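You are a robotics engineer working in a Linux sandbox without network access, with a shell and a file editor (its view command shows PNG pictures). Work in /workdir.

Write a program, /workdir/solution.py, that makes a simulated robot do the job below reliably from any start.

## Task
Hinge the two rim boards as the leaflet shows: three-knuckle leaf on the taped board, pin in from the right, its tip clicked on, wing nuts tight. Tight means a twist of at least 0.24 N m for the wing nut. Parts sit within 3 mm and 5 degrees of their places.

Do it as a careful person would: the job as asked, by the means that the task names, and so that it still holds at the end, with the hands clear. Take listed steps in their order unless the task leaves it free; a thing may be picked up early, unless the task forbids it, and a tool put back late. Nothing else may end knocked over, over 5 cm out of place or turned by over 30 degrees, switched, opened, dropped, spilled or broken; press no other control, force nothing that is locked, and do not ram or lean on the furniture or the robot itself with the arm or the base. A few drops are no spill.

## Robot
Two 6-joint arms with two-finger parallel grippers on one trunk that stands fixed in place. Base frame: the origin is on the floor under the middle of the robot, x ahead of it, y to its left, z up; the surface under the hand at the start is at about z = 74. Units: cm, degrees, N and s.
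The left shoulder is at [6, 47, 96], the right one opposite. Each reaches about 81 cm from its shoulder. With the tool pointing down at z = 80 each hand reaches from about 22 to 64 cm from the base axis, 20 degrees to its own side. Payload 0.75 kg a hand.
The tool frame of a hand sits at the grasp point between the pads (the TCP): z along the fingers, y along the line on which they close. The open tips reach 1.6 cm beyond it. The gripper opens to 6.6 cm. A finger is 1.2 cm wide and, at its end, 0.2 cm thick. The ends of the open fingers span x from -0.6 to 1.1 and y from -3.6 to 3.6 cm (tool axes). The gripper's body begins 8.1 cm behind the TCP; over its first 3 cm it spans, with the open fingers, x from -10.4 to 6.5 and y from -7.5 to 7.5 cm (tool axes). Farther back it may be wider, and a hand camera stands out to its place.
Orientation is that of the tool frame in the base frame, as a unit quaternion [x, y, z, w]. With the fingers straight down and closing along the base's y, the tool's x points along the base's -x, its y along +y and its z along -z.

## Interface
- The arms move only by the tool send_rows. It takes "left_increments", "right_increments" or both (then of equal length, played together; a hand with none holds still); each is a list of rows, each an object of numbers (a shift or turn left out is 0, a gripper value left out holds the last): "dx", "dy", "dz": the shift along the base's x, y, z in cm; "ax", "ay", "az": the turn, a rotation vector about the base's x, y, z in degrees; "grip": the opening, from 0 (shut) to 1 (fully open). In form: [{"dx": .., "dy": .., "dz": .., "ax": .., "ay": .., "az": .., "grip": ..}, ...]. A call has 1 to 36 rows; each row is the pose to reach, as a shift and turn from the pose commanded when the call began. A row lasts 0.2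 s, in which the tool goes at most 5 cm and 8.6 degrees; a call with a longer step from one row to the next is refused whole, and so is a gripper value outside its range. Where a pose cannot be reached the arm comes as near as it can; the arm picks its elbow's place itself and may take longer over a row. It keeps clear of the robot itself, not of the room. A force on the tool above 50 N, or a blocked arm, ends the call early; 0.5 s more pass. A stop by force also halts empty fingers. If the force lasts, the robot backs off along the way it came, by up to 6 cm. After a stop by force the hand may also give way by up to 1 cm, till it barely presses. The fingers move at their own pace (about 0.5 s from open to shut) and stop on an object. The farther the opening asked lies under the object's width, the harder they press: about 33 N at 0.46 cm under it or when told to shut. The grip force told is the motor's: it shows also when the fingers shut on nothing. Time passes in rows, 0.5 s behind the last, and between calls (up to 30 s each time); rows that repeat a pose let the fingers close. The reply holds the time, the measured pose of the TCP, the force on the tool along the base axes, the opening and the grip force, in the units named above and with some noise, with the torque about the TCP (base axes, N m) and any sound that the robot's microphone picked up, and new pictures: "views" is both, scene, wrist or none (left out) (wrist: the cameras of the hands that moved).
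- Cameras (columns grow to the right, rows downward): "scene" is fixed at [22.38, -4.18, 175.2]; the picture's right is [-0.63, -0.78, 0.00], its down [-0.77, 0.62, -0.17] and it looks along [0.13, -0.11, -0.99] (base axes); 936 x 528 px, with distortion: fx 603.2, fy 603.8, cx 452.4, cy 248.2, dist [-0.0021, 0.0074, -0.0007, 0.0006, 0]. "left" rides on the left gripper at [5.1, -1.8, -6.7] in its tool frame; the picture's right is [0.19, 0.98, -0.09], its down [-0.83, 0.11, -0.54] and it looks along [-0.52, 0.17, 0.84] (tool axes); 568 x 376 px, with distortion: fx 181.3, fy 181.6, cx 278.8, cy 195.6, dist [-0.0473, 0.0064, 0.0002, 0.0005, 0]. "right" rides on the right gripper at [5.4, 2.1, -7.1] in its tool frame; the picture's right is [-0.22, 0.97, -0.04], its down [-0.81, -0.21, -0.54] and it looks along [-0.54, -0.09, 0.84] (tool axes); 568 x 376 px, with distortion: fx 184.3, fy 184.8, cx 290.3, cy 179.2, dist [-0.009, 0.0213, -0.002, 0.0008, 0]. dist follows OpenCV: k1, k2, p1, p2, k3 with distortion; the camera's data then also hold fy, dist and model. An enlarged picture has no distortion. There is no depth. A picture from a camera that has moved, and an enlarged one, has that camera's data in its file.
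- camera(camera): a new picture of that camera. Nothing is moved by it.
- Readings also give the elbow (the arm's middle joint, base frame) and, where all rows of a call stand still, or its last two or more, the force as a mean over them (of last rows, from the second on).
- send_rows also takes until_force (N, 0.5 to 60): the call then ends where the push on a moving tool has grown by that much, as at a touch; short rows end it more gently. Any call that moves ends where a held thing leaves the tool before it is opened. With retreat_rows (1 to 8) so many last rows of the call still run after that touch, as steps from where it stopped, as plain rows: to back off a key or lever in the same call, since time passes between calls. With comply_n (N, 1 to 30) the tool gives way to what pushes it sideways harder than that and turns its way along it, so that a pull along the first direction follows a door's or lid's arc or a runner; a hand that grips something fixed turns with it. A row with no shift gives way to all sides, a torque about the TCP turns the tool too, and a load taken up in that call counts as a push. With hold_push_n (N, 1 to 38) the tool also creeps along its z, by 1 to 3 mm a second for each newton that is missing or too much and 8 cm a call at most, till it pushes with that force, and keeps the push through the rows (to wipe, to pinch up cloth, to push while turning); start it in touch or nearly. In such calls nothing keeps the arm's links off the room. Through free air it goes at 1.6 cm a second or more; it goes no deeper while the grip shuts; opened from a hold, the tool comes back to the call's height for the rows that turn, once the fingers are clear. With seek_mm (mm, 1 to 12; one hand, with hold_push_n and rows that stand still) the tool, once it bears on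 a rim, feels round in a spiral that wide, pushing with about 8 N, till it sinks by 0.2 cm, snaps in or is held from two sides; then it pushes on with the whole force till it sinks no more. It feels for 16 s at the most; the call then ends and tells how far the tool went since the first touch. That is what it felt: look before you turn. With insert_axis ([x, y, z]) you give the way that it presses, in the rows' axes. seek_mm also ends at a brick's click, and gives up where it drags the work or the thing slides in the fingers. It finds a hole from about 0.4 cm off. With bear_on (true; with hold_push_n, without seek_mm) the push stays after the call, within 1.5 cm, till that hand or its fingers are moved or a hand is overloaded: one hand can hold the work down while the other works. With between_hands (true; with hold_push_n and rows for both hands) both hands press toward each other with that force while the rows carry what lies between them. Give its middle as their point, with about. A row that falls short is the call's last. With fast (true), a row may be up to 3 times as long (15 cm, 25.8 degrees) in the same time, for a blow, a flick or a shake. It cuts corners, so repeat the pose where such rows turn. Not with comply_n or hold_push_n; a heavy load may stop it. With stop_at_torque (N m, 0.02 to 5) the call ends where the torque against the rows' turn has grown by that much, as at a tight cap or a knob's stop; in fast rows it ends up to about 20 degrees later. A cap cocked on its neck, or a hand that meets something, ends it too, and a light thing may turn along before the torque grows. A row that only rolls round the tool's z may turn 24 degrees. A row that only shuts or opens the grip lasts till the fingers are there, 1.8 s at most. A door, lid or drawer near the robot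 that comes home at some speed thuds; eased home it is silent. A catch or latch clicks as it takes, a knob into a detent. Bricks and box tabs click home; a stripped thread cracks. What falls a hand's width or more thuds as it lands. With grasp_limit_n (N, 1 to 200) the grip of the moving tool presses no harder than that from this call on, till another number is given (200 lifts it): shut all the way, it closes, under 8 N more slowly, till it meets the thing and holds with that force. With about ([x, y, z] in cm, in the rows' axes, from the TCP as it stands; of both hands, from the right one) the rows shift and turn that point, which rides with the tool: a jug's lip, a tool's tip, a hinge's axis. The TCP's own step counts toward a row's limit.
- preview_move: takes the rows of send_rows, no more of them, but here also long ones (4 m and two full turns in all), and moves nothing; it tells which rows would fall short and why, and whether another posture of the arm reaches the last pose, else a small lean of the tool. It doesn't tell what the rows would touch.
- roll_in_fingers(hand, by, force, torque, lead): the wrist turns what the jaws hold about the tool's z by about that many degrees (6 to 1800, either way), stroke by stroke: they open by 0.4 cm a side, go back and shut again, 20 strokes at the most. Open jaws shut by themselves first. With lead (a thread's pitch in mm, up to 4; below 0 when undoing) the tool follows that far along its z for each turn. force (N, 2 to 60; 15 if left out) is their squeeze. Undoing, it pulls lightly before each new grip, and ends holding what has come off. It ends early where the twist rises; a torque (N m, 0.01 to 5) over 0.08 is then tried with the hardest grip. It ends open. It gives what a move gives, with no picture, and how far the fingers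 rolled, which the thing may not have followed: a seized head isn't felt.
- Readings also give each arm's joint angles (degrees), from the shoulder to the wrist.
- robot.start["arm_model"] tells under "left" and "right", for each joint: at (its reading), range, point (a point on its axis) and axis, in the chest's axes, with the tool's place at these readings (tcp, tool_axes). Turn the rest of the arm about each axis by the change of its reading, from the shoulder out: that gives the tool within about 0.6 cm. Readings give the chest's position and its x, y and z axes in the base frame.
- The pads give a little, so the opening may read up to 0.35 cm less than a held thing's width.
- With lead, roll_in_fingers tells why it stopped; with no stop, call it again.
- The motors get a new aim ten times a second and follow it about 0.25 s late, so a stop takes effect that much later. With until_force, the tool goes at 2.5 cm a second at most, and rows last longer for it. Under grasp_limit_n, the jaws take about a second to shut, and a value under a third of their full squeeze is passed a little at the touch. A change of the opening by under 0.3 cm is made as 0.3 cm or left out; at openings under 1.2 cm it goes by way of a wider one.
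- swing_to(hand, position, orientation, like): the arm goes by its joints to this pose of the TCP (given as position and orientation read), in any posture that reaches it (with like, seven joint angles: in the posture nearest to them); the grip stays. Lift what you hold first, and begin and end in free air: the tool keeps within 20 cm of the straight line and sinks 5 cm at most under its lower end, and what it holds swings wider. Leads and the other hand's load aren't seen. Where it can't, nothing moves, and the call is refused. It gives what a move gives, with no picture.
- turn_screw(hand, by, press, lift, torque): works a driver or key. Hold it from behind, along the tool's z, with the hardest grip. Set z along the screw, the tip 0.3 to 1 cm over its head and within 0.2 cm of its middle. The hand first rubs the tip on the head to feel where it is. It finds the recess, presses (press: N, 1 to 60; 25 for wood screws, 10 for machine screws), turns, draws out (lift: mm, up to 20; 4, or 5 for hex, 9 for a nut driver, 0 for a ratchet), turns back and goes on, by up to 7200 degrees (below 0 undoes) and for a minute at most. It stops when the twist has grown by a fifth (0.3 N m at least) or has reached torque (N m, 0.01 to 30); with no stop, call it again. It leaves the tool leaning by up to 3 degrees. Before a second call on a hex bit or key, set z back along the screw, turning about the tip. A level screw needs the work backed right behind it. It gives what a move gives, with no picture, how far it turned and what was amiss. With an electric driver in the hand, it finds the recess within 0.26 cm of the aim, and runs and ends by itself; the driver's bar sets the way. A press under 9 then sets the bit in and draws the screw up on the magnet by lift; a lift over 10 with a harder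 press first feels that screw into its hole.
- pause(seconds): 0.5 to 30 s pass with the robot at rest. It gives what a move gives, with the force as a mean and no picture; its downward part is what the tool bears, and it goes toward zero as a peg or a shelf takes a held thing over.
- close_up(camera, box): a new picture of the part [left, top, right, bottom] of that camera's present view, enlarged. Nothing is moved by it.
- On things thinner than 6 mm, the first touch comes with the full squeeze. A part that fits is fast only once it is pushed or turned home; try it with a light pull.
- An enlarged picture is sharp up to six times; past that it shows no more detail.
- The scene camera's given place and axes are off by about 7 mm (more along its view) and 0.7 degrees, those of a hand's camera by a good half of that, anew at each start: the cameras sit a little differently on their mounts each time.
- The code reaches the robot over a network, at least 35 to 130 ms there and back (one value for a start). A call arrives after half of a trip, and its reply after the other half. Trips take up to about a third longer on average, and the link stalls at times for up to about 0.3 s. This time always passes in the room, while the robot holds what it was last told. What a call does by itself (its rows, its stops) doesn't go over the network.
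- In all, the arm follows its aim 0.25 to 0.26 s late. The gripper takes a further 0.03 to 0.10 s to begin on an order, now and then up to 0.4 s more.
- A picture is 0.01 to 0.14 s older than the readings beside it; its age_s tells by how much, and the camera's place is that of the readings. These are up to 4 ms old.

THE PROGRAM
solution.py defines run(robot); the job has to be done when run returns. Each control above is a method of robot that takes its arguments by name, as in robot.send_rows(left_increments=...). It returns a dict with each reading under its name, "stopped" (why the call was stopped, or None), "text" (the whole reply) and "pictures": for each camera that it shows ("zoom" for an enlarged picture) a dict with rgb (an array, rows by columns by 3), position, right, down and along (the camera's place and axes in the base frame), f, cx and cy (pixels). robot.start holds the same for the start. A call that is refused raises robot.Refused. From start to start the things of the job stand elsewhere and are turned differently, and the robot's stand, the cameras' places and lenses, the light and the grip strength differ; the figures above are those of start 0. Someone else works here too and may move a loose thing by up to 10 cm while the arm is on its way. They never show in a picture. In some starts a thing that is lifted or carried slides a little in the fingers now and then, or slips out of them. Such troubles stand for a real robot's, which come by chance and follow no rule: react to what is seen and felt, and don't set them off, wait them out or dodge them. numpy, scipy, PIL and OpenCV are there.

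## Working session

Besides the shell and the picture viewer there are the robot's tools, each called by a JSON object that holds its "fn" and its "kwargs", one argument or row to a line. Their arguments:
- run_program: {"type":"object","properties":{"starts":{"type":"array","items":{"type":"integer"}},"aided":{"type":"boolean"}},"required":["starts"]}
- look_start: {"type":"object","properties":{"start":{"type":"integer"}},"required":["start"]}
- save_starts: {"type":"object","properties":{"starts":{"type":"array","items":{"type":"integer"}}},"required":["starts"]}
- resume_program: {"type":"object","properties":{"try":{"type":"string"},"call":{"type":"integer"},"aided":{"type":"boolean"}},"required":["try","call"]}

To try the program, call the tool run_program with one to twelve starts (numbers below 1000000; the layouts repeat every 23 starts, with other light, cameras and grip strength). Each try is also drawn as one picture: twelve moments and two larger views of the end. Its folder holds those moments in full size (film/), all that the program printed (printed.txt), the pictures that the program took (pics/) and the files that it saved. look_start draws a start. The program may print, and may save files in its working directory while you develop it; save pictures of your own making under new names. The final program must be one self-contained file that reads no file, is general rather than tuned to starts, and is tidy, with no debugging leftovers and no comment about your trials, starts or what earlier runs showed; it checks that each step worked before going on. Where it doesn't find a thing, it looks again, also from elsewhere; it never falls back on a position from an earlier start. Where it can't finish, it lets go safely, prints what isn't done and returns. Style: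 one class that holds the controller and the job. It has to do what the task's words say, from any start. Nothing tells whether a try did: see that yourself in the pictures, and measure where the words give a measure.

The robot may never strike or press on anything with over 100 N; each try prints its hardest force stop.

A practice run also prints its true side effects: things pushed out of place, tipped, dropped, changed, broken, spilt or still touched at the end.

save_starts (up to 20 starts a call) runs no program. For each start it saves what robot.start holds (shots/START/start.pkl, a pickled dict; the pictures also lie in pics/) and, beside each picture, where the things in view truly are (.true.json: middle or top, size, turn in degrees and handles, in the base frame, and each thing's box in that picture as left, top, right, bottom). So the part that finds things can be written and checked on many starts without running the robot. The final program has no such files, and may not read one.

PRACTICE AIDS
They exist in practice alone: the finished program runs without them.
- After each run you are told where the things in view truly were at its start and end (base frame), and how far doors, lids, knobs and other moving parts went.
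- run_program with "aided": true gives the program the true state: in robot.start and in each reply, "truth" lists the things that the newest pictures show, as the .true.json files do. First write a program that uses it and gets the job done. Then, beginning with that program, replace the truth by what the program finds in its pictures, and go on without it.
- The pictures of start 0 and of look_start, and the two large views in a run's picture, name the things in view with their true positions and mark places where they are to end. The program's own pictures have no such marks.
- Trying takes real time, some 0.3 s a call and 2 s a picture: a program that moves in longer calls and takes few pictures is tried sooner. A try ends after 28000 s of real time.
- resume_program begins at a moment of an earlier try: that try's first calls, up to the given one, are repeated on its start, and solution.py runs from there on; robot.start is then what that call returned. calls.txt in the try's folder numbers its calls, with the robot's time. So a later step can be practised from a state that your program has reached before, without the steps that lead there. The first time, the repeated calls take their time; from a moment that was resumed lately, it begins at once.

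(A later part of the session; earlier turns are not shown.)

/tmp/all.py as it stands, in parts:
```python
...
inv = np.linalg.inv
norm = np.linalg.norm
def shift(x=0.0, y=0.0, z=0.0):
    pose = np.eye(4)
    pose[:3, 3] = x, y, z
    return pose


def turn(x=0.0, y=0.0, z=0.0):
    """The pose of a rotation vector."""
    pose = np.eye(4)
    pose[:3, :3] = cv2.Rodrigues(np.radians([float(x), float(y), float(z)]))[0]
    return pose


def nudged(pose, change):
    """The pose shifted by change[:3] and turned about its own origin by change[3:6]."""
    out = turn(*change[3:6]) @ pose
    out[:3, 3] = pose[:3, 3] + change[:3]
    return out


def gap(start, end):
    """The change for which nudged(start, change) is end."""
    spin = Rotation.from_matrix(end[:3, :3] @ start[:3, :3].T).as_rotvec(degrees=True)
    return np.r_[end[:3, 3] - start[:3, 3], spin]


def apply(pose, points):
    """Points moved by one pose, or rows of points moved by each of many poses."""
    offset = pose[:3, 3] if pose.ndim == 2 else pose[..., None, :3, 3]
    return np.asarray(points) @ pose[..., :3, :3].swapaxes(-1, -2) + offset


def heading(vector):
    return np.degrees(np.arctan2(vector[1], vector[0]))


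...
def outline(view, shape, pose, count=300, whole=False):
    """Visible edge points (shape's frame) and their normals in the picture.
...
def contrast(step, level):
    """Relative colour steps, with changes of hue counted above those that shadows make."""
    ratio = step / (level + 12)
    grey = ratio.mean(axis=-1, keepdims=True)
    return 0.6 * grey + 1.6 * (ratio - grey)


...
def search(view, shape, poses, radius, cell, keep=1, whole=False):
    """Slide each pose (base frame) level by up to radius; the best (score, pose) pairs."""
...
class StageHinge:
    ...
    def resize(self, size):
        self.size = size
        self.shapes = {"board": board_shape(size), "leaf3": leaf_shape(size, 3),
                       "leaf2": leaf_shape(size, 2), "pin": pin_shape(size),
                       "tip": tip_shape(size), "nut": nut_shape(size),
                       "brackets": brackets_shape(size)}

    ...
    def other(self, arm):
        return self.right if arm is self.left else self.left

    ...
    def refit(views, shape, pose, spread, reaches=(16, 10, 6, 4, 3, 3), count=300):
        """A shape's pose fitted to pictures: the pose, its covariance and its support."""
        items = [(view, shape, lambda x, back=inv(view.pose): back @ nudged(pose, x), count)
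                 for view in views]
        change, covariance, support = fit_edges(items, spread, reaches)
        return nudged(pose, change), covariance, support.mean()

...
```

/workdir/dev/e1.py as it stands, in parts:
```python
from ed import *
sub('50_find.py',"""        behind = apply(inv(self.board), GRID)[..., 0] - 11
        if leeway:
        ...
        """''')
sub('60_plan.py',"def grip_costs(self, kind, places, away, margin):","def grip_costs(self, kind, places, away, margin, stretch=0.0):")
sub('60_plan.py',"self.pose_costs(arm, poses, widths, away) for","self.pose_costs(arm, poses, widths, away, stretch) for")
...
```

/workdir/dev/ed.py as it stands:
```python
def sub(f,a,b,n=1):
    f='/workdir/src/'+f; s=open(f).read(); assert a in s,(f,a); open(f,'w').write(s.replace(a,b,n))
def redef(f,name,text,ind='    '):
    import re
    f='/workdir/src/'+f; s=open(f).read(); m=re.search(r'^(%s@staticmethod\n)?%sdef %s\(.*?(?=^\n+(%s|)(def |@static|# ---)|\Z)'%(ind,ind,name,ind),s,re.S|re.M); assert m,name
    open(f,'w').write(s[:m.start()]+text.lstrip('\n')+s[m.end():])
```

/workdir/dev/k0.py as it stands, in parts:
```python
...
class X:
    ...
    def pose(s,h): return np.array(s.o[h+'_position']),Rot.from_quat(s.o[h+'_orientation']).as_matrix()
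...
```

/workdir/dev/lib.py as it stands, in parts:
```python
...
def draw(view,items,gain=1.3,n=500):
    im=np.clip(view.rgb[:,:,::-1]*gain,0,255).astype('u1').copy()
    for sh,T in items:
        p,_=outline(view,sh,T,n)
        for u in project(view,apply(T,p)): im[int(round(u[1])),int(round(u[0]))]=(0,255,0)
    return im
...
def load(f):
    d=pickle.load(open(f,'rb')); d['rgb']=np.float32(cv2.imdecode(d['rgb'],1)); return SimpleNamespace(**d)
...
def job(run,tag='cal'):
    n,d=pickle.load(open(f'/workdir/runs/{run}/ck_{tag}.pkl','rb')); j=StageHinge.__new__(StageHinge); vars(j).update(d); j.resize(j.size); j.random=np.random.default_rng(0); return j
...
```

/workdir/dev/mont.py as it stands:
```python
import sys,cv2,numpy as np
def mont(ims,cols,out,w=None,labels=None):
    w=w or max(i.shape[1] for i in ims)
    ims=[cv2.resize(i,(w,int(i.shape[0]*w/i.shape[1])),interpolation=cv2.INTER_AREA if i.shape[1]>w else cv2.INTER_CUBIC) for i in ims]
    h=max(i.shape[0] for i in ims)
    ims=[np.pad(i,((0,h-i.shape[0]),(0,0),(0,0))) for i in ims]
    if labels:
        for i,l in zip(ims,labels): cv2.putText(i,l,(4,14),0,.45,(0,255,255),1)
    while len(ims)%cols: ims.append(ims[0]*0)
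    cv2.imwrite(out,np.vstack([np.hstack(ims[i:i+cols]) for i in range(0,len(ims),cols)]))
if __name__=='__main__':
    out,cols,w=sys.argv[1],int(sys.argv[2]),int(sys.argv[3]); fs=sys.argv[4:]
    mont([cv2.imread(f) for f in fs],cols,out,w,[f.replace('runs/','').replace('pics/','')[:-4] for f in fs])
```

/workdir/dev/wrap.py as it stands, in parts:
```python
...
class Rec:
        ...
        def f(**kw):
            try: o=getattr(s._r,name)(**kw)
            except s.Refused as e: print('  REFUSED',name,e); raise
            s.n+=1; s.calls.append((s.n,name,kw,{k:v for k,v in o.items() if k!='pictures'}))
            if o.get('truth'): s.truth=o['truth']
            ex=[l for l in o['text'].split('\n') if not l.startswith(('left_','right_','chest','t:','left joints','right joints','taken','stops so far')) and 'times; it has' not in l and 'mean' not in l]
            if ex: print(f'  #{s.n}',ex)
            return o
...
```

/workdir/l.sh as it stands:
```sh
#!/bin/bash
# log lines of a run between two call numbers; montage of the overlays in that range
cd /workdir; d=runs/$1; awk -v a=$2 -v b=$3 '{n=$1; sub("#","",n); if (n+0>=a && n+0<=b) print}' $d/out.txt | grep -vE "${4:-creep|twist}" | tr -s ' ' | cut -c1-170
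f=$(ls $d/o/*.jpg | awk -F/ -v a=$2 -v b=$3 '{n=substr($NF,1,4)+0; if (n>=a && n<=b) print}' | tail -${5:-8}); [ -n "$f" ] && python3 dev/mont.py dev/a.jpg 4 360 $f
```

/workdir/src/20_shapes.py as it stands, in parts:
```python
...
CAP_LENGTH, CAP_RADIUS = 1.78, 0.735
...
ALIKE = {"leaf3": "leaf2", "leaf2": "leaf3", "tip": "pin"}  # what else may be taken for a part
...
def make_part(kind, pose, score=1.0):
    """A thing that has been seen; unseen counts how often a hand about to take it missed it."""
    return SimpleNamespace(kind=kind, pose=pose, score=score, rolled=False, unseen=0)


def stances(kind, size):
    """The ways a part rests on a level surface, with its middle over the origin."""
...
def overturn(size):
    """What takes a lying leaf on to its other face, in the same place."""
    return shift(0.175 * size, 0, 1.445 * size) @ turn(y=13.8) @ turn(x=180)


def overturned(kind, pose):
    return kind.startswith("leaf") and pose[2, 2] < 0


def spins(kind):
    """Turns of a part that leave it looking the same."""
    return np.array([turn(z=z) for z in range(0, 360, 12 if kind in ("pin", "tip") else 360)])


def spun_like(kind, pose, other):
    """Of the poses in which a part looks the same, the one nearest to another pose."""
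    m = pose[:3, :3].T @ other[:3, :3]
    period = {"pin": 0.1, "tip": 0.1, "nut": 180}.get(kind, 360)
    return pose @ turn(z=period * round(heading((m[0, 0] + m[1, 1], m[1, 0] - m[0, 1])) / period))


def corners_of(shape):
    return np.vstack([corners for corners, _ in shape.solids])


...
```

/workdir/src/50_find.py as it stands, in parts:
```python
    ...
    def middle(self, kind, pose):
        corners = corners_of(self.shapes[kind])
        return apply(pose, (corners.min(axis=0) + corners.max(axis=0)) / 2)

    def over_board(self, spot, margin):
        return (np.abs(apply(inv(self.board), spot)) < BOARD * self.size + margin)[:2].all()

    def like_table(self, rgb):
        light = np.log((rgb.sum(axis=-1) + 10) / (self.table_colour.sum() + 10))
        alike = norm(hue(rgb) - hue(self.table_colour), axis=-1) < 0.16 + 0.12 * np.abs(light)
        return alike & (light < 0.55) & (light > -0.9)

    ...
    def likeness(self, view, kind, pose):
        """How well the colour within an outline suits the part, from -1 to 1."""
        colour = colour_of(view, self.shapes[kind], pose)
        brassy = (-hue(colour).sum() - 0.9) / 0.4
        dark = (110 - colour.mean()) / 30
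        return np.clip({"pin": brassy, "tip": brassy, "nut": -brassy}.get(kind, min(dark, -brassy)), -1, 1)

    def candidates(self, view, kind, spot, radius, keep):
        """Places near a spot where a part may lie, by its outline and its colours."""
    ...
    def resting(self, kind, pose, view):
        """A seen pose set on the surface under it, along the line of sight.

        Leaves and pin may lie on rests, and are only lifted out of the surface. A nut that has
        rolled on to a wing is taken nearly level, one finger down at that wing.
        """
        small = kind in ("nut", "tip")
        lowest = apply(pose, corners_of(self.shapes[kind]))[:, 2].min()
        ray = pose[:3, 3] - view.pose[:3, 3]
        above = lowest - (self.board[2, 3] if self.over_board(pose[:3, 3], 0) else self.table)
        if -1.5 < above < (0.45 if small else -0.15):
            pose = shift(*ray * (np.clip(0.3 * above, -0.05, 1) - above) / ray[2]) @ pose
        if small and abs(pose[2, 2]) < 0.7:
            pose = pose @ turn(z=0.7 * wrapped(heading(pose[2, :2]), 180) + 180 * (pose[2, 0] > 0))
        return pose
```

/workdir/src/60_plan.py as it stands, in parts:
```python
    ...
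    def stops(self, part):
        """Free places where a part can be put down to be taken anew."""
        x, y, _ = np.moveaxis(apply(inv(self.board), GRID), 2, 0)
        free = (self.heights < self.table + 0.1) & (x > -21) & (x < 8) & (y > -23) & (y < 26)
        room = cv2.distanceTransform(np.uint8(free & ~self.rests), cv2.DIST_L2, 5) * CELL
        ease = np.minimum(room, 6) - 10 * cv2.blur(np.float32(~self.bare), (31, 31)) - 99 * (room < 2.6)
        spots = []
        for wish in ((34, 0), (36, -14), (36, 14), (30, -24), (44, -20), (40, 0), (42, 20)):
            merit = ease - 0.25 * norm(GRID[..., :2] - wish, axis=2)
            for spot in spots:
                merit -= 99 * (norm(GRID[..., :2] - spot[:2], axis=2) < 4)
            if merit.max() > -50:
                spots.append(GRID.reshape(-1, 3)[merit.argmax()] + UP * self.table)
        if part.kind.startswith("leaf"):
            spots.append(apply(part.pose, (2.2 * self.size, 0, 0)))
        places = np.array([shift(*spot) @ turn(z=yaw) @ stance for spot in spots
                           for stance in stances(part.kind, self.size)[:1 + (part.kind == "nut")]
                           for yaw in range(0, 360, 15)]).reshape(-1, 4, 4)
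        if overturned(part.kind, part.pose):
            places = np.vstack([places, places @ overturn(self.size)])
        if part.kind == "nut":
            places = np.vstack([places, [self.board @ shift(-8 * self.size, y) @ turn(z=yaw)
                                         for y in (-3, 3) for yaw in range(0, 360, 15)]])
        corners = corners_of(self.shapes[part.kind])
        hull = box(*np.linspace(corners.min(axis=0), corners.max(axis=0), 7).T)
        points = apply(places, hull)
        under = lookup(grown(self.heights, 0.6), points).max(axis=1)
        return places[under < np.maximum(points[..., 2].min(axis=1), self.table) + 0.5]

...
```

View /workdir/dev/a.jpg

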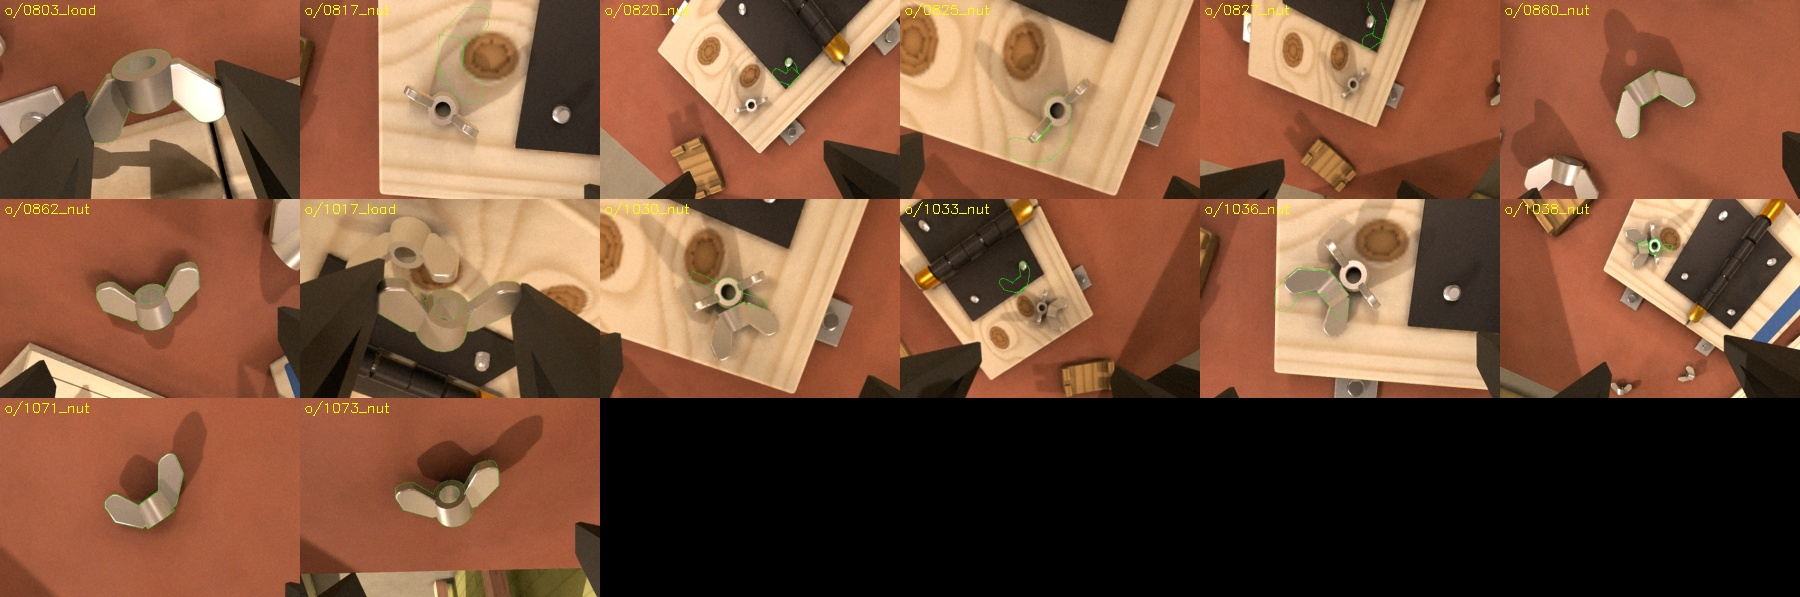

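```bash
cd /workdir && sed -n '/^def edge_field/,$p' src/30_vision.py; cd dev; cat > t_n.py <<'E'
from lib import *
run='062_start236'; j=job(run,'s4'); j.loose=[]
spot=np.array([46.46,-3.41,79.73])
for n,r in ((817,1.5),(825,1.5),(817,3),(820,7),(827,7)):
    v=load(f'/workdir/runs/{run}/v/{n:04d}.pkl')
    print(n,r)
    for p in j.candidates(v,'nut',spot,r,4)[:6]:
        P,_,s=j.refit([v],j.shapes['nut'],p.pose,[.3,.3,.3,3,3,8])
        print('  ',round(p.score,2),j.middle('nut',p.pose)-spot,round(p.pose[2,2]),'like',round(j.likeness(v,'nut',p.pose),1),'fit',round(s,2))
E
python3 t_n.py
```

```text
def edge_field(image):
    """Per pixel, the doubled direction of the edge, as long as the edge is certain."""
    image = cv2.GaussianBlur(image, (0, 0), 0.7)
    gx, gy = (contrast(cv2.Sobel(image, -1, *axis) / 4, image) for axis in ((1, 0), (0, 1)))
    xx, yy, xy = (gx * gx).sum(axis=2), (gy * gy).sum(axis=2), (gx * gy).sum(axis=2)
    field = np.dstack([xx - yy, 2 * xy]) / (xx + yy + 0.12 ** 2)[..., None]
    return cv2.GaussianBlur(field, (0, 0), 0.7)


def search(view, shape, poses, radius, cell, keep=1, whole=False):
    """Slide each pose (base frame) level by up to radius; the best (score, pose) pairs."""
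    corners = apply(poses[0], corners_of(shape))
    middle = np.r_[poses[0][:2, 3], np.median(corners[:, 2])]
    eye, back = view.pose[:3, 3], inv(view.pose)

    def on_plane(pixels):
        rays = np.c_[(pixels - view.centre) / view.f, np.ones(len(pixels))] @ back[:3, :3]
        spots = eye + rays * (middle[2] - eye[2]) / np.minimum(rays[:, 2:], -0.05)
        return (spots - middle)[:, :2] / cell

    pad = int(1.6 * norm(corners - middle, axis=1).max() / cell) + 3
    half = int(radius / cell)
    ticks = np.arange(-half - pad, half + pad + 1) * cell
    grid = middle + np.dstack([*np.meshgrid(ticks, ticks), np.zeros((len(ticks),) * 2)])
    image, covered = from_above(view, grid, cell)
    field = edge_field(image) * covered[..., None]
    best = np.zeros((2 * half + 1,) * 2, np.float32)
    winner = np.zeros(best.shape, int)
    for index, pose in enumerate(poses):
        points, normals = outline(view, shape, back @ pose, 240, whole)
        drawn = project(view, apply(back @ pose, points))
        spots = on_plane(drawn)
        along = on_plane(drawn + normals[:, ::-1] * (1, -1)) - spots
        twice = 2 * np.arctan2(along[:, 0], -along[:, 1])
        inside = (np.abs(spots) < pad).all(axis=1)
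        columns, rows = (np.round(spots[inside]).astype(int) + pad).T
        template = np.zeros((2 * pad + 1, 2 * pad + 1, 2), np.float32)
        np.add.at(template, (rows, columns), np.c_[np.cos(twice), np.sin(twice)][inside])
        score = cv2.matchTemplate(field, template, cv2.TM_CCORR) / max(len(points), 60)
        winner[score > best] = index
        best = np.maximum(best, score)
    rows, columns = np.nonzero((best == cv2.dilate(best, np.ones((9, 9)))) & (best > 0.05))
    order = np.argsort(-best[rows, columns])[:keep]
    return [(best[r, c], shift((c - half) * cell, (r - half) * cell) @ poses[winner[r, c]])
            for r, c in zip(rows[order], columns[order])]


def from_above(view, points, cell):
    """The picture's colours at a grid of points, and which of them it covers."""
    seen = apply(inv(view.pose), points)
    pixels = project(view, seen)
    inside = ((pixels > 2) & (pixels < np.array(view.rgb.shape[1::-1]) - 3)).all(axis=-1)
    blur = 0.35 * cell * view.f / np.median(seen[inside][:, 2]) if inside.any() else 1
    return sample(cv2.GaussianBlur(view.rgb, (0, 0), max(0.3, blur)), pixels), inside


def hue(rgb):
    """Two colour ratios that do not change with brightness."""
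    return np.diff(np.log(rgb + 6), axis=-1)


def colour_of(view, shape, pose):
    """The median colour over a shape's first body."""
    corners = shape.solids[0][0]
    points = np.array([corners.mean(axis=0) * (1 - k) + corners * k for k in (0.2, 0.4, 0.6, 0.8)])
    return np.median(sample(view.rgb, project(view, apply(inv(view.pose) @ pose, points))), (0, 1))


# ---------------------------------------------------------------- maps of the table

CELL = 0.2
GRID = np.dstack(np.meshgrid(np.arange(14, 82, CELL), np.arange(-60, 52, CELL), [0], indexing="ij"))


def cells(points):
    index = np.round((np.asarray(points)[..., :2] - GRID[0, 0, :2]) / CELL).astype(np.int32)
    return np.clip(index, 0, np.array(GRID.shape[:2]) - 1)


def lookup(chart, points):
    index = cells(points)
    return chart[index[..., 0], index[..., 1]]


def footprint(points):
    mask = np.zeros(GRID.shape[:2], np.uint8)
    return cv2.fillConvexPoly(mask, cv2.convexHull(np.int32(cells(points)[:, ::-1])), 1) > 0


def roof(pose, corners, planes):
    """The height of a convex body's upper side over each cell, zero beside it."""
    planes, under = planes @ inv(pose), footprint(apply(pose, corners))
    planes = planes[planes[:, 2] > 0.3]
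    heights = np.zeros(under.shape, np.float32)
    heights[under] = (-(GRID[under] @ planes[:, :3].T + planes[:, 3]) / planes[:, 2]).min(axis=1)
    return heights


def grown(chart, radius):
    size = 2 * round(radius / CELL) + 1
    disc = cv2.getStructuringElement(cv2.MORPH_ELLIPSE, (size, size))
    return cv2.dilate(np.float32(chart), disc).astype(chart.dtype)
817 1.5
   0.48 [ 1.38  0.07 -0.29] 0 like 1.0 fit 0.34
   0.46 [ 1.15  1.03 -0.29] 0 like 1.0 fit 0.32
   0.35 [ 0.6   1.08 -0.03] 1 like 1.0 fit 0.19
   0.35 [-0.48 -0.24 -0.03] 1 like 1.0 fit 0.7
   0.34 [-1.37  0.65 -0.29] 0 like 1.0 fit 0.37
   0.34 [-0.69  1.17 -0.29] 0 like 1.0 fit 0.23
825 1.5
   0.45 [ 1.38  0.19 -0.29] 0 like 0.8 fit 0.31
   0.36 [ 0.6   1.08 -0.03] 1 like 1.0 fit 0.25
   0.36 [-1.37  0.65 -0.29] 0 like 1.0 fit 0.37
   0.35 [-0.73  0.21 -0.29] 0 like 1.0 fit 0.25
   0.33 [ 0.72  0.   -0.03] 1 like 0.9 fit 0.26
   0.31 [-0.36 -0.24 -0.03] 1 like 0.9 fit 0.38
817 3
   0.48 [ 1.38  0.07 -0.29] 0 like 1.0 fit 0.34
   0.47 [ 3.   -0.84 -0.03] 1 like 1.0 fit 0.18
   0.47 [ 2.07 -0.46 -0.29] 0 like 0.9 fit 0.23
   0.46 [ 1.15  1.03 -0.29] 0 like 1.0 fit 0.32
   0.41 [-1.56  2.88 -0.03] 1 like 1.0 fit 0.16
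   0.4 [-2.88  2.28 -3.95] 1 like 1.0 fit 0.17
820 7
   0.52 [ 3.3  -3.41 -0.29] 0 like 1.0 fit 0.43
   0.5 [ 3.56 -1.6  -0.29] 0 like 1.0 fit 0.33
   0.5 [ 4.14 -4.25 -0.29] 0 like 1.0 fit 0.47
   0.49 [-2.35 -5.56 -4.21] 0 like 1.0 fit 0.38
   0.43 [ 3.12 -0.6  -0.03] 1 like 1.0 fit 0.41
   0.43 [-0.48 -0.12 -0.03] 1 like 1.0 fit 0.46
827 7
   0.53 [ 3.07 -3.19 -0.29] 0 like 1.0 fit 0.34
   0.49 [ 3.56 -1.48 -0.29] 0 like 1.0 fit 0.25
   0.49 [ 3.08 -2.32 -0.29] 0 like 1.0 fit 0.28
   0.44 [ 1.37  0.08 -0.29] 0 like 0.8 fit 0.4
   0.39 [ 2.76 -4.2  -0.03] 1 like 0.9 fit 0.32
   0.23 [-6.96  3.6  -3.95] 1 like -0.3 fit 0.58
```

```bash
cd /workdir/dev; cat > t_n.py <<'E'
from lib import *
import lib
run='062_start236'; j=job(run,'s4'); j.loose=[]
spot=np.array([46.46,-3.41,79.73])
def mk(th):
  def edge_field(image):
    image = cv2.GaussianBlur(image, (0, 0), 0.7)
    gx, gy = (contrast(cv2.Sobel(image, -1, *axis) / 4, image) for axis in ((1, 0), (0, 1)))
    xx, yy, xy = (gx * gx).sum(axis=2), (gy * gy).sum(axis=2), (gx * gy).sum(axis=2)
    field = np.dstack([xx - yy, 2 * xy]) / (xx + yy + th[0] ** 2+th[1]*cv2.GaussianBlur(xx+yy,(0,0),2))[..., None]
    return cv2.GaussianBlur(field, (0, 0), 0.7)
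  return edge_field
for th in ((.12,0),(.05,0),(.03,0),(.04,.5),(.025,.5)):
  lib.edge_field=mk(th); print(th,end=' ')
  for n,r in ((817,1.5),(825,1.5),(820,7),(827,7),(1030,1.5),(1036,1.5),(1033,7),(1038,7)):
    v=load(f'/workdir/runs/{run}/v/{n:04d}.pkl')
    C=j.candidates(v,'nut',spot,r,8)
    hit=[(i,round(p.score,2),round(max(j.refit([v],j.shapes['nut'],p.pose@turn(z=z),[.3,.3,.3,3,3,8])[2] for z in (0,-18,18)),2)) for i,p in enumerate(C) if norm((j.middle('nut',p.pose)-spot)[:2]-(-.45,-.2))<.5 and p.pose[2,2]>.5]
    print(n,'%d/%.2f/%.2f'%hit[0] if hit else '-','top%.2f'%C[0].score,end=' | ')
  print()
E
python3 t_n.py
```

```text
(0.12, 0) 817 3/0.35/0.70 top0.48 | 825 5/0.31/0.40 top0.45 | 820 6/0.43/0.58 top0.52 | 827 - top0.53 | 1030 12/0.30/0.36 top0.49 | 1036 15/0.30/0.31 top0.50 | 1033 - top0.55 | 1038 11/0.38/0.48 top0.51 | 
(0.05, 0) 817 5/0.43/0.70 top0.57 | 825 10/0.38/0.40 top0.54 | 820 10/0.47/0.59 top0.64 | 827 - top0.64 | 1030 11/0.38/0.30 top0.54 | 1036 14/0.36/0.34 top0.56 | 1033 - top0.62 | 1038 9/0.46/0.48 top0.58 | 
(0.03, 0) 817 7/0.46/0.70 top0.61 | 825 12/0.40/0.40 top0.57 | 820 - top0.71 | 827 - top0.70 | 1030 13/0.40/0.36 top0.59 | 1036 14/0.39/0.34 top0.57 | 1033 - top0.67 | 1038 14/0.48/0.48 top0.61 | 
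(0.04, 0.5) 817 - top0.45 | 825 - top0.41 | 820 - top0.52 | 827 - top0.53 | 1030 11/0.30/0.36 top0.43 | 1036 14/0.29/0.34 top0.43 | 1033 - top0.50 | 1038 11/0.35/0.48 top0.48 | 
(0.025, 0.5) 817 - top0.45 | 825 - top0.41 | 820 - top0.54 | 827 - top0.54 | 1030 11/0.31/0.36 top0.44 | 1036 14/0.30/0.34 top0.44 | 1033 - top0.51 | 1038 - top0.49 | 
```

```bash
cd /workdir/dev; cat > t_n2.py <<'E'
from lib import *
run='062_start236'; j=job(run,'s4'); j.loose=[]
spot=np.array([46.46,-3.41,79.73]); ims=[]
for n in (817,825):
    v=load(f'/workdir/runs/{run}/v/{n:04d}.pkl')
    P,_,s=max((j.refit([v],j.shapes['nut'],shift(spot[0]+x,spot[1]+y,j.board[2,3])@turn(z=z),[.3,.3,.3,3,3,8]) for x in (-.7,-.45,-.2) for y in (-.45,-.2,.05) for z in range(0,180,15)),key=lambda f:f[2])
    print(n,s,P[:3,3]-spot,P[2,3]-j.board[2,3],P[2,:3])
    ims.append(draw(v,[(j.shapes['nut'],inv(v.pose)@P)],1.0))
cv2.imwrite('a.jpg',cv2.resize(np.hstack(ims),None,fx=1.4,fy=1.4))
E
python3 t_n2.py
```

```text
817 0.6968655972867399 [-0.46 -0.2  -0.93] 0.11396289562364359 [0.02 0.01 1.  ]
825 0.6026263728804653 [-0.45 -0.17 -0.95] 0.09122996751688106 [ 0. -0.  1.]
```

View /workdir/dev/a.jpg

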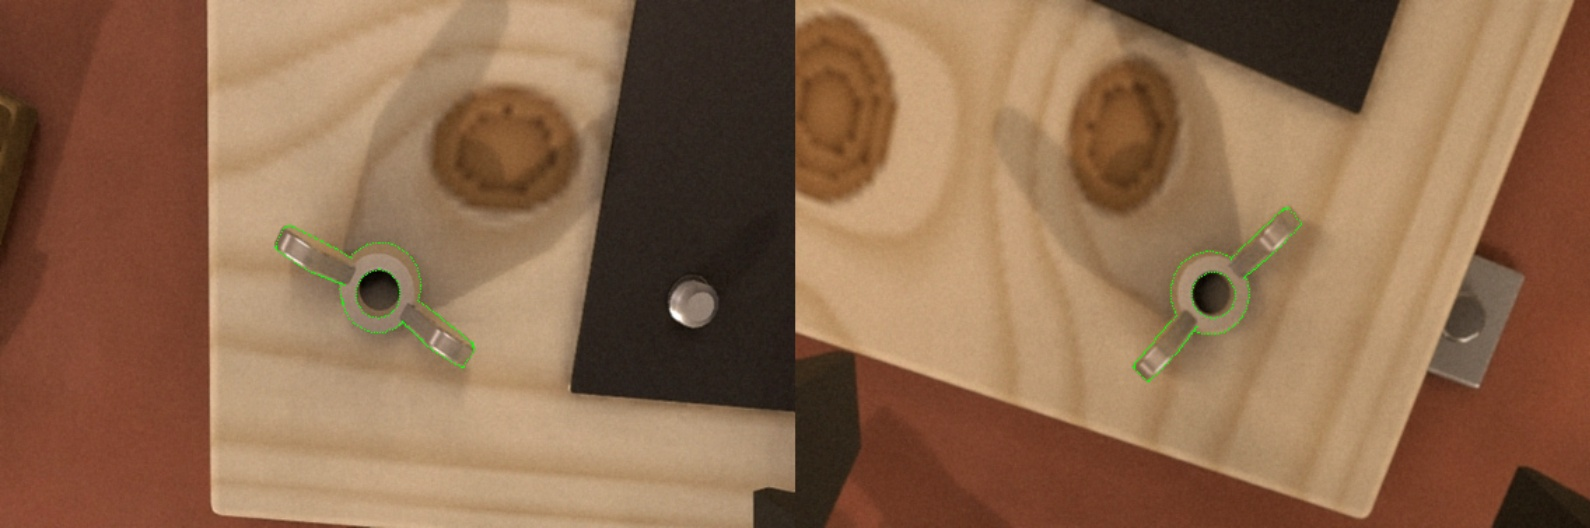

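```bash
cd /workdir && cat > /tmp/e.py <<'E'
import sys; sys.path.insert(0,'/workdir/dev')
from ed import *
redef('50_find.py','recognise','''
    def guesses(self, view, part, radius):
        """Lists of poses from which to fit a part: the likely ones, then those for a faint outline."""
        kind, middle = part.kind, self.middle(part.kind, part.pose)
        turned = [nudged(part.pose, np.r_[0, 0, 0, 0, 0, yaw]) for yaw in (0, -4, 4)]
        slid = [pose for _, pose in search(view, self.shapes[kind], turned, radius, 0.1)]
        found = [other.pose for other in self.candidates(view, kind, middle, radius, 6)]
        yield [part.pose, *slid, *found[:3]]
        place = shift(*middle[:2], self.surface(middle)) @ turn(z=heading(part.pose[:3, 1]) - 90)
        offsets = np.linspace(-0.6, 0.6, 5)
        yield found[3:16] + [shift(x, y) @ place @ stance
                             for x, y, stance in product(offsets, offsets, stances(kind, self.size))]

    def recognise(self, view, part, radius):
        """The best fit of a part near its last pose, level or else leaning: support and pose."""
        kind, shape = part.kind, self.shapes[part.kind]
        twins = [self.middle(kind, other.pose) for other in self.loose + self.fitted
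                 if other.kind in (kind, ALIKE.get(kind)) and other is not part]

        def rated(guess, *settings):
            pose, _, support = self.refit([view], shape, guess, *settings)
            if any(norm((self.middle(kind, pose) - twin)[:2]) < 1.3 for twin in twins):
                support = 0
            if kind == "pin":
                head = self.refit([view], self.shapes["tip"], pose, [0.05] * 6, (4, 3))[2]
                support = np.sqrt(support * head)
            climb = abs(self.middle(kind, pose) - self.middle(kind, part.pose))[2] > 2.5
            support += 0.1 * (self.likeness(view, kind, pose) - 1 - climb - overturned(kind, pose) / 2)
            return support, spun_like(kind, pose, part.pose)

        fits = []
        for guesses in self.guesses(view, part, radius):
            fits += [rated(guess @ variant, [0.3, 0.3, 0.3, 3, 3, 8])
                     for guess in guesses for variant in lookalikes(kind, guess, self.size)]
            if max(support for support, _ in fits) > 0.78:
                break
        centre = shift(*self.middle(kind, turn()))
        for attempt in range(48):
            fits.sort(key=lambda fit: -fit[0])
            if fits[0][0] > 0.78:
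                break
            lean = self.random.normal(0, [0.15, 0.15, 0.3, 14, 14, 5])
            guess = nudged(fits[attempt % 2][1] @ centre, lean) @ inv(centre)
            support, pose = rated(guess, [0.5, 0.5, 0.5, 10, 10, 10], (24, 16, 10, 6, 4, 3, 3))
            if -0.5 < apply(pose, corners_of(shape))[:, 2].min() - self.table < 5.5:
                fits.append((support - 0.05, pose))
        return max(fits, key=lambda fit: fit[0])
''')
sub('20_shapes.py','''def spins(kind):''','''def lookalikes(kind, pose, size):
    """Changes of a part's pose that change its outline from above but little."""
    if kind == "nut":
        return [turn(z=roll) for roll in (0, -18, 18)]
    if kind == "pin":
        return [shift(z=slide) for slide in (0, -0.3, 0.3)]
    if kind == "tip":
        return [turn()] + [shift(z=-CAP_LENGTH * size) @ turn(x=180)] * int(abs(pose[2, 2]) < 0.5)
    return [turn(), overturn(size)]


def spins(kind):''')
sub('50_find.py','''    def like_table(''','''    def surface(self, spot):
        return self.board[2, 3] if self.over_board(spot, 0) else self.table

    def like_table(''')
sub('50_find.py','''lowest - (self.board[2, 3] if self.over_board(pose[:3, 3], 0) else self.table)''','''lowest - self.surface(pose[:3, 3])''')
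sub('60_plan.py','''        corners = corners_of(self.shapes[part.kind])
        hull =''','''        for _, missed in self.ghosts:
            places = places[norm(places[:, :2, 3] - missed[:2], axis=1) > 3]
        corners = corners_of(self.shapes[part.kind])
        hull =''')
E
python3 /tmp/e.py; cd dev;  cat > t_n.py <<'E'
from lib import *
run='062_start236'; j=job(run,'s4'); j.loose=[]
spot=np.array([46.46,-3.41,79.73])
v=load(f'/workdir/runs/{run}/v/0817.pkl')
P,_,s=max((j.refit([v],j.shapes['nut'],shift(spot[0]-.45,spot[1]-.2,j.board[2,3])@turn(z=z),[.3,.3,.3,3,3,8]) for z in range(0,180,15)),key=lambda f:f[2])
for n,r in ((817,1.5),(825,1.5),(820,7),(827,7)):
    v=load(f'/workdir/runs/{run}/v/{n:04d}.pkl'); t=time.time()
    s,Q=j.recognise(v,make_part('nut',shift(.2,.1,.1)@P@turn(z=8)@turn(y=20)),r); print(n,s,gap(P,Q),time.time()-t)
E
python3 t_n.py; cd ..; ./l.sh 062_start232 262 362 "creep|twist|NOTE" 0 2>/dev/null;  ./l.sh 062_start245 280 347 "creep|twist|NOTE" 0 2>/dev/null; python3 dev/mont.py dev/a.jpg 6 300 $(ls runs/062_start232/o/*.jpg | awk -F/ '{n=substr($NF,1,4)+0; if(n>=275&&n<=362) print}' | head -12) $(ls runs/062_start245/o/*.jpg | awk -F/ '{n=substr($NF,1,4)+0; if(n>=295&&n<=350) print}' | head -12)
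```

```text
817 0.7207072305037836 [-0.01 -0.01  0.01 -0.77  0.83  0.75] 4.361243486404419
825 0.6297574944452408 [-0.07 -0.06 -1.06 -2.46  1.96  1.54] 3.9865882396698
820 0.6874065039938341 [ 0.01  0.11 -1.39  2.62  1.01  0.32] 3.871727705001831
827 0.5861135424484852 [ 0.    0.01 -0.18 -1.41  0.88  0.53] 3.75966215133667
#264 pin short -0.074
#269 locate tip [ -0.15 -0.13 -0.07 4.91 -59.07 -0.8 ] 0.949
#269 standoff 0.103
#269 CHECKPOINT s3 t 513.8 real 1294
#272 sight tip 0.909 [-0.11 0.06 0.14 -0.06 0.23 -6.35] h 0.93 [-1. 0. 0.] 1.0
#272 plan tip 2.31 left 1.572 27.783 None
#274 sight tip 0.054 [ 2.26 -0.58 -0.02 0.62 0.58 168.35] h 0.818 [-1. -0.01 -0. ] 0.356
#276 sight tip 0.16 [ 2.4 -0.81 -0.12 -2.29 19.82 171.65] h 0.715 [-0.97 -0.23 0.01] 0.589
#278 sight tip 0.604 [ 7.93 1.28 -0.05 0.54 -1.24 85.53] h 0.784 [-1. 0.01 -0.01] 0.227
#280 sight tip 0.588 [ 0.22 -0.09 0.12 -4.23 -0.3 1.16] h 0.909 [-1. 0. 0.06] 0.643
#280 plan tip 7.326 left 1.572 12.497 (array([43.2 , 21.25, 75.22]), 90, 0)
#282 sight tip 0.442 [ 0.03 1.71 -0.96 107.92 10.76 10.7 ] h -0.074 [ 0.26 0.12 -0.96] 0.161
#293 at grip [ 0.02 0.07 -0. -0.25 -0.41 0.24]
#294 LOST AT PICK 0.0 1.572
#299 sight tip 0.49 [ 1.32 0.49 1.51 -6.3 -0.63 0.02] h 2.396 [-0.99 0. 0.17] -1.0
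#301 sight tip 0.678 [ 2.08 -3.55 4.85 74.22 8.77 30.61] h 5.742 [-0.33 0.27 -0.9 ] 0.859
#303 sight tip 0.59 [-0.38 -0.31 -1.6 17.98 8.78 6.1 ] h 4.143 [ 0.01 0.29 -0.96] 0.864
#303 plan tip 1.992 left 1.572 43.858 None
#305 sight tip 0.652 [ -0.21 -0.14 0.66 -14.92 30.29 0.88] h 4.831 [ 0.04 -0.29 -0.96] 0.779
#307 sight tip 0.698 [-0.05 -0.08 0.73 3.73 -7.26 -0.25] h 5.559 [ 0.04 -0.15 -0.99] 0.983
#307 plan tip 1.953 left 1.572 51.285 None
#309 sight tip 0.672 [ -1.63 -1.23 0.07 -40.46 105.65 1.62] h 5.628 [ 0.15 -0.84 0.53] 0.783
#311 sight tip 0.689 [ 1.37 1.11 -1.4 43.27 -117.34 -4.21] h 4.108 [ 0.04 -0.05 -1. ] 0.891
#311 plan tip 3.064 left 1.572 41.401 None
#313 sight tip 0.589 [ 1.12 0.2 0.88 -5.24 -5.86 -0.54] h 4.922 [ 0.15 0.02 -0.99] 0.832
#315 sight tip 0.708 [-0.07 -0.06 0.45 2.05 0.49 0.25] h 5.369 [ 0.13 -0.01 -0.99] 0.999
#315 plan tip 4.061 left 1.572 60.848 None
#318 sight tip 0.587 [ 0.06 1.15 -0.35 -122.38 50.36 -16.83] h 5.017 [-0.08 0.76 0.65] 0.659
#321 sight tip 0.219 [ 1.41 2.17 0.52 -106.33 -4.14 -64.14] h 6.05 [0.66 0.75 0.1 ] -0.462
#324 sight tip 0.815 [ 0.93 -5.93 -0.72 -66.14 47.99 12.36] h 4.812 [ 0.35 -0.44 0.82] 0.8
#327 sight tip 0.662 [ -0.34 -0.68 -0.47 16.91 -16.2 -1.37] h 5.3 [ 0.09 -0.18 0.98] 0.969
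#327 plan tip 8.095 right 1.572 43.614 (array([35.82, -5.68, 75.48]), 80, 27)
#331 sight tip 0.576 [-0.1 -0.29 -1. 14.22 -4.16 -2.08] h 4.872 [-0.16 -0.1 0.98] 0.661
#331 GHOST tip [36.53 9.86 79.37]
#359 SURVEY [('nut', 0.88, 38.0, -1.0), ('nut', 0.85, 51.0, -6.0), ('nut', 0.84, 35.0, -10.0), ('nut', 0.83, 56.0, 1.0), ('tip', 0.85, 27.0, 9.0)]
#361 sight tip 0.961 [-0.06 0.01 0.08 0.14 0.04 0.62] h 0.862 [-1. 0. 0.] 1.0
#361 plan tip 3.062 left 1.572 27.698 None
#297 pin short 0.023
#302 locate tip [ -0.06 -0.05 -0.26 3.83 -46.51 0.25] 0.943
#302 standoff 0.216
#302 CHECKPOINT s3 t 632.3 real 1365
#305 sight tip 0.996 [ 0.37 1.58 0.07 168.77 -45.22 -38.46] h 0.83 [ 0.91 -0.42 -0.02] 1.0
#305 plan tip 1.852 left 1.512 29.782 None
#307 sight tip 0.01 [-0.45 0.73 -0.03 1.15 -0.09 13.42] h 0.743 [-0.99 0.13 0. ] -0.251
#309 sight tip 0.121 [ -0.5 1.13 -0.52 -118.55 31.09 -9.38] h 0.256 [ 0.53 -0.19 -0.83] -0.089
#311 sight tip 0.491 [ 6.43 -5.54 0.94 15.14 -4.15 -9.67] h 1.715 [-0.96 0.15 0.25] 0.157
#314 sight tip 0.19 [ -1. -3.07 0.59 -25.72 5.44 -66.86] h 1.369 [-0.93 -0.13 -0.35] -0.18
#316 sight tip 0.487 [ 5.89 -7.41 0.08 -16.53 7.58 166.62] h 0.861 [-0.94 0.34 -0. ] -0.132
#316 GHOST tip [29.3 20.77 74.95]
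#343 SURVEY [('nut', 0.85, 34.0, -3.0), ('nut', 0.8, 48.0, -9.0), ('nut', 0.77, 45.0, -2.0), ('nut', 0.75, 40.0, -4.0), ('tip', 1.05, 38.0, 23.0)]
#345 sight tip 0.984 [-0.05 0.24 0.03 -0.59 0.19 3.8 ] h 0.788 [-1. 0. -0.01] 1.0
#345 plan tip 1.967 left 1.512 31.519 None
#347 sight tip 0.951 [-0.04 -0. 0.03 -0.1 0.01 0.1 ] h 0.8 [-1. 0. -0.01] 1.0
```

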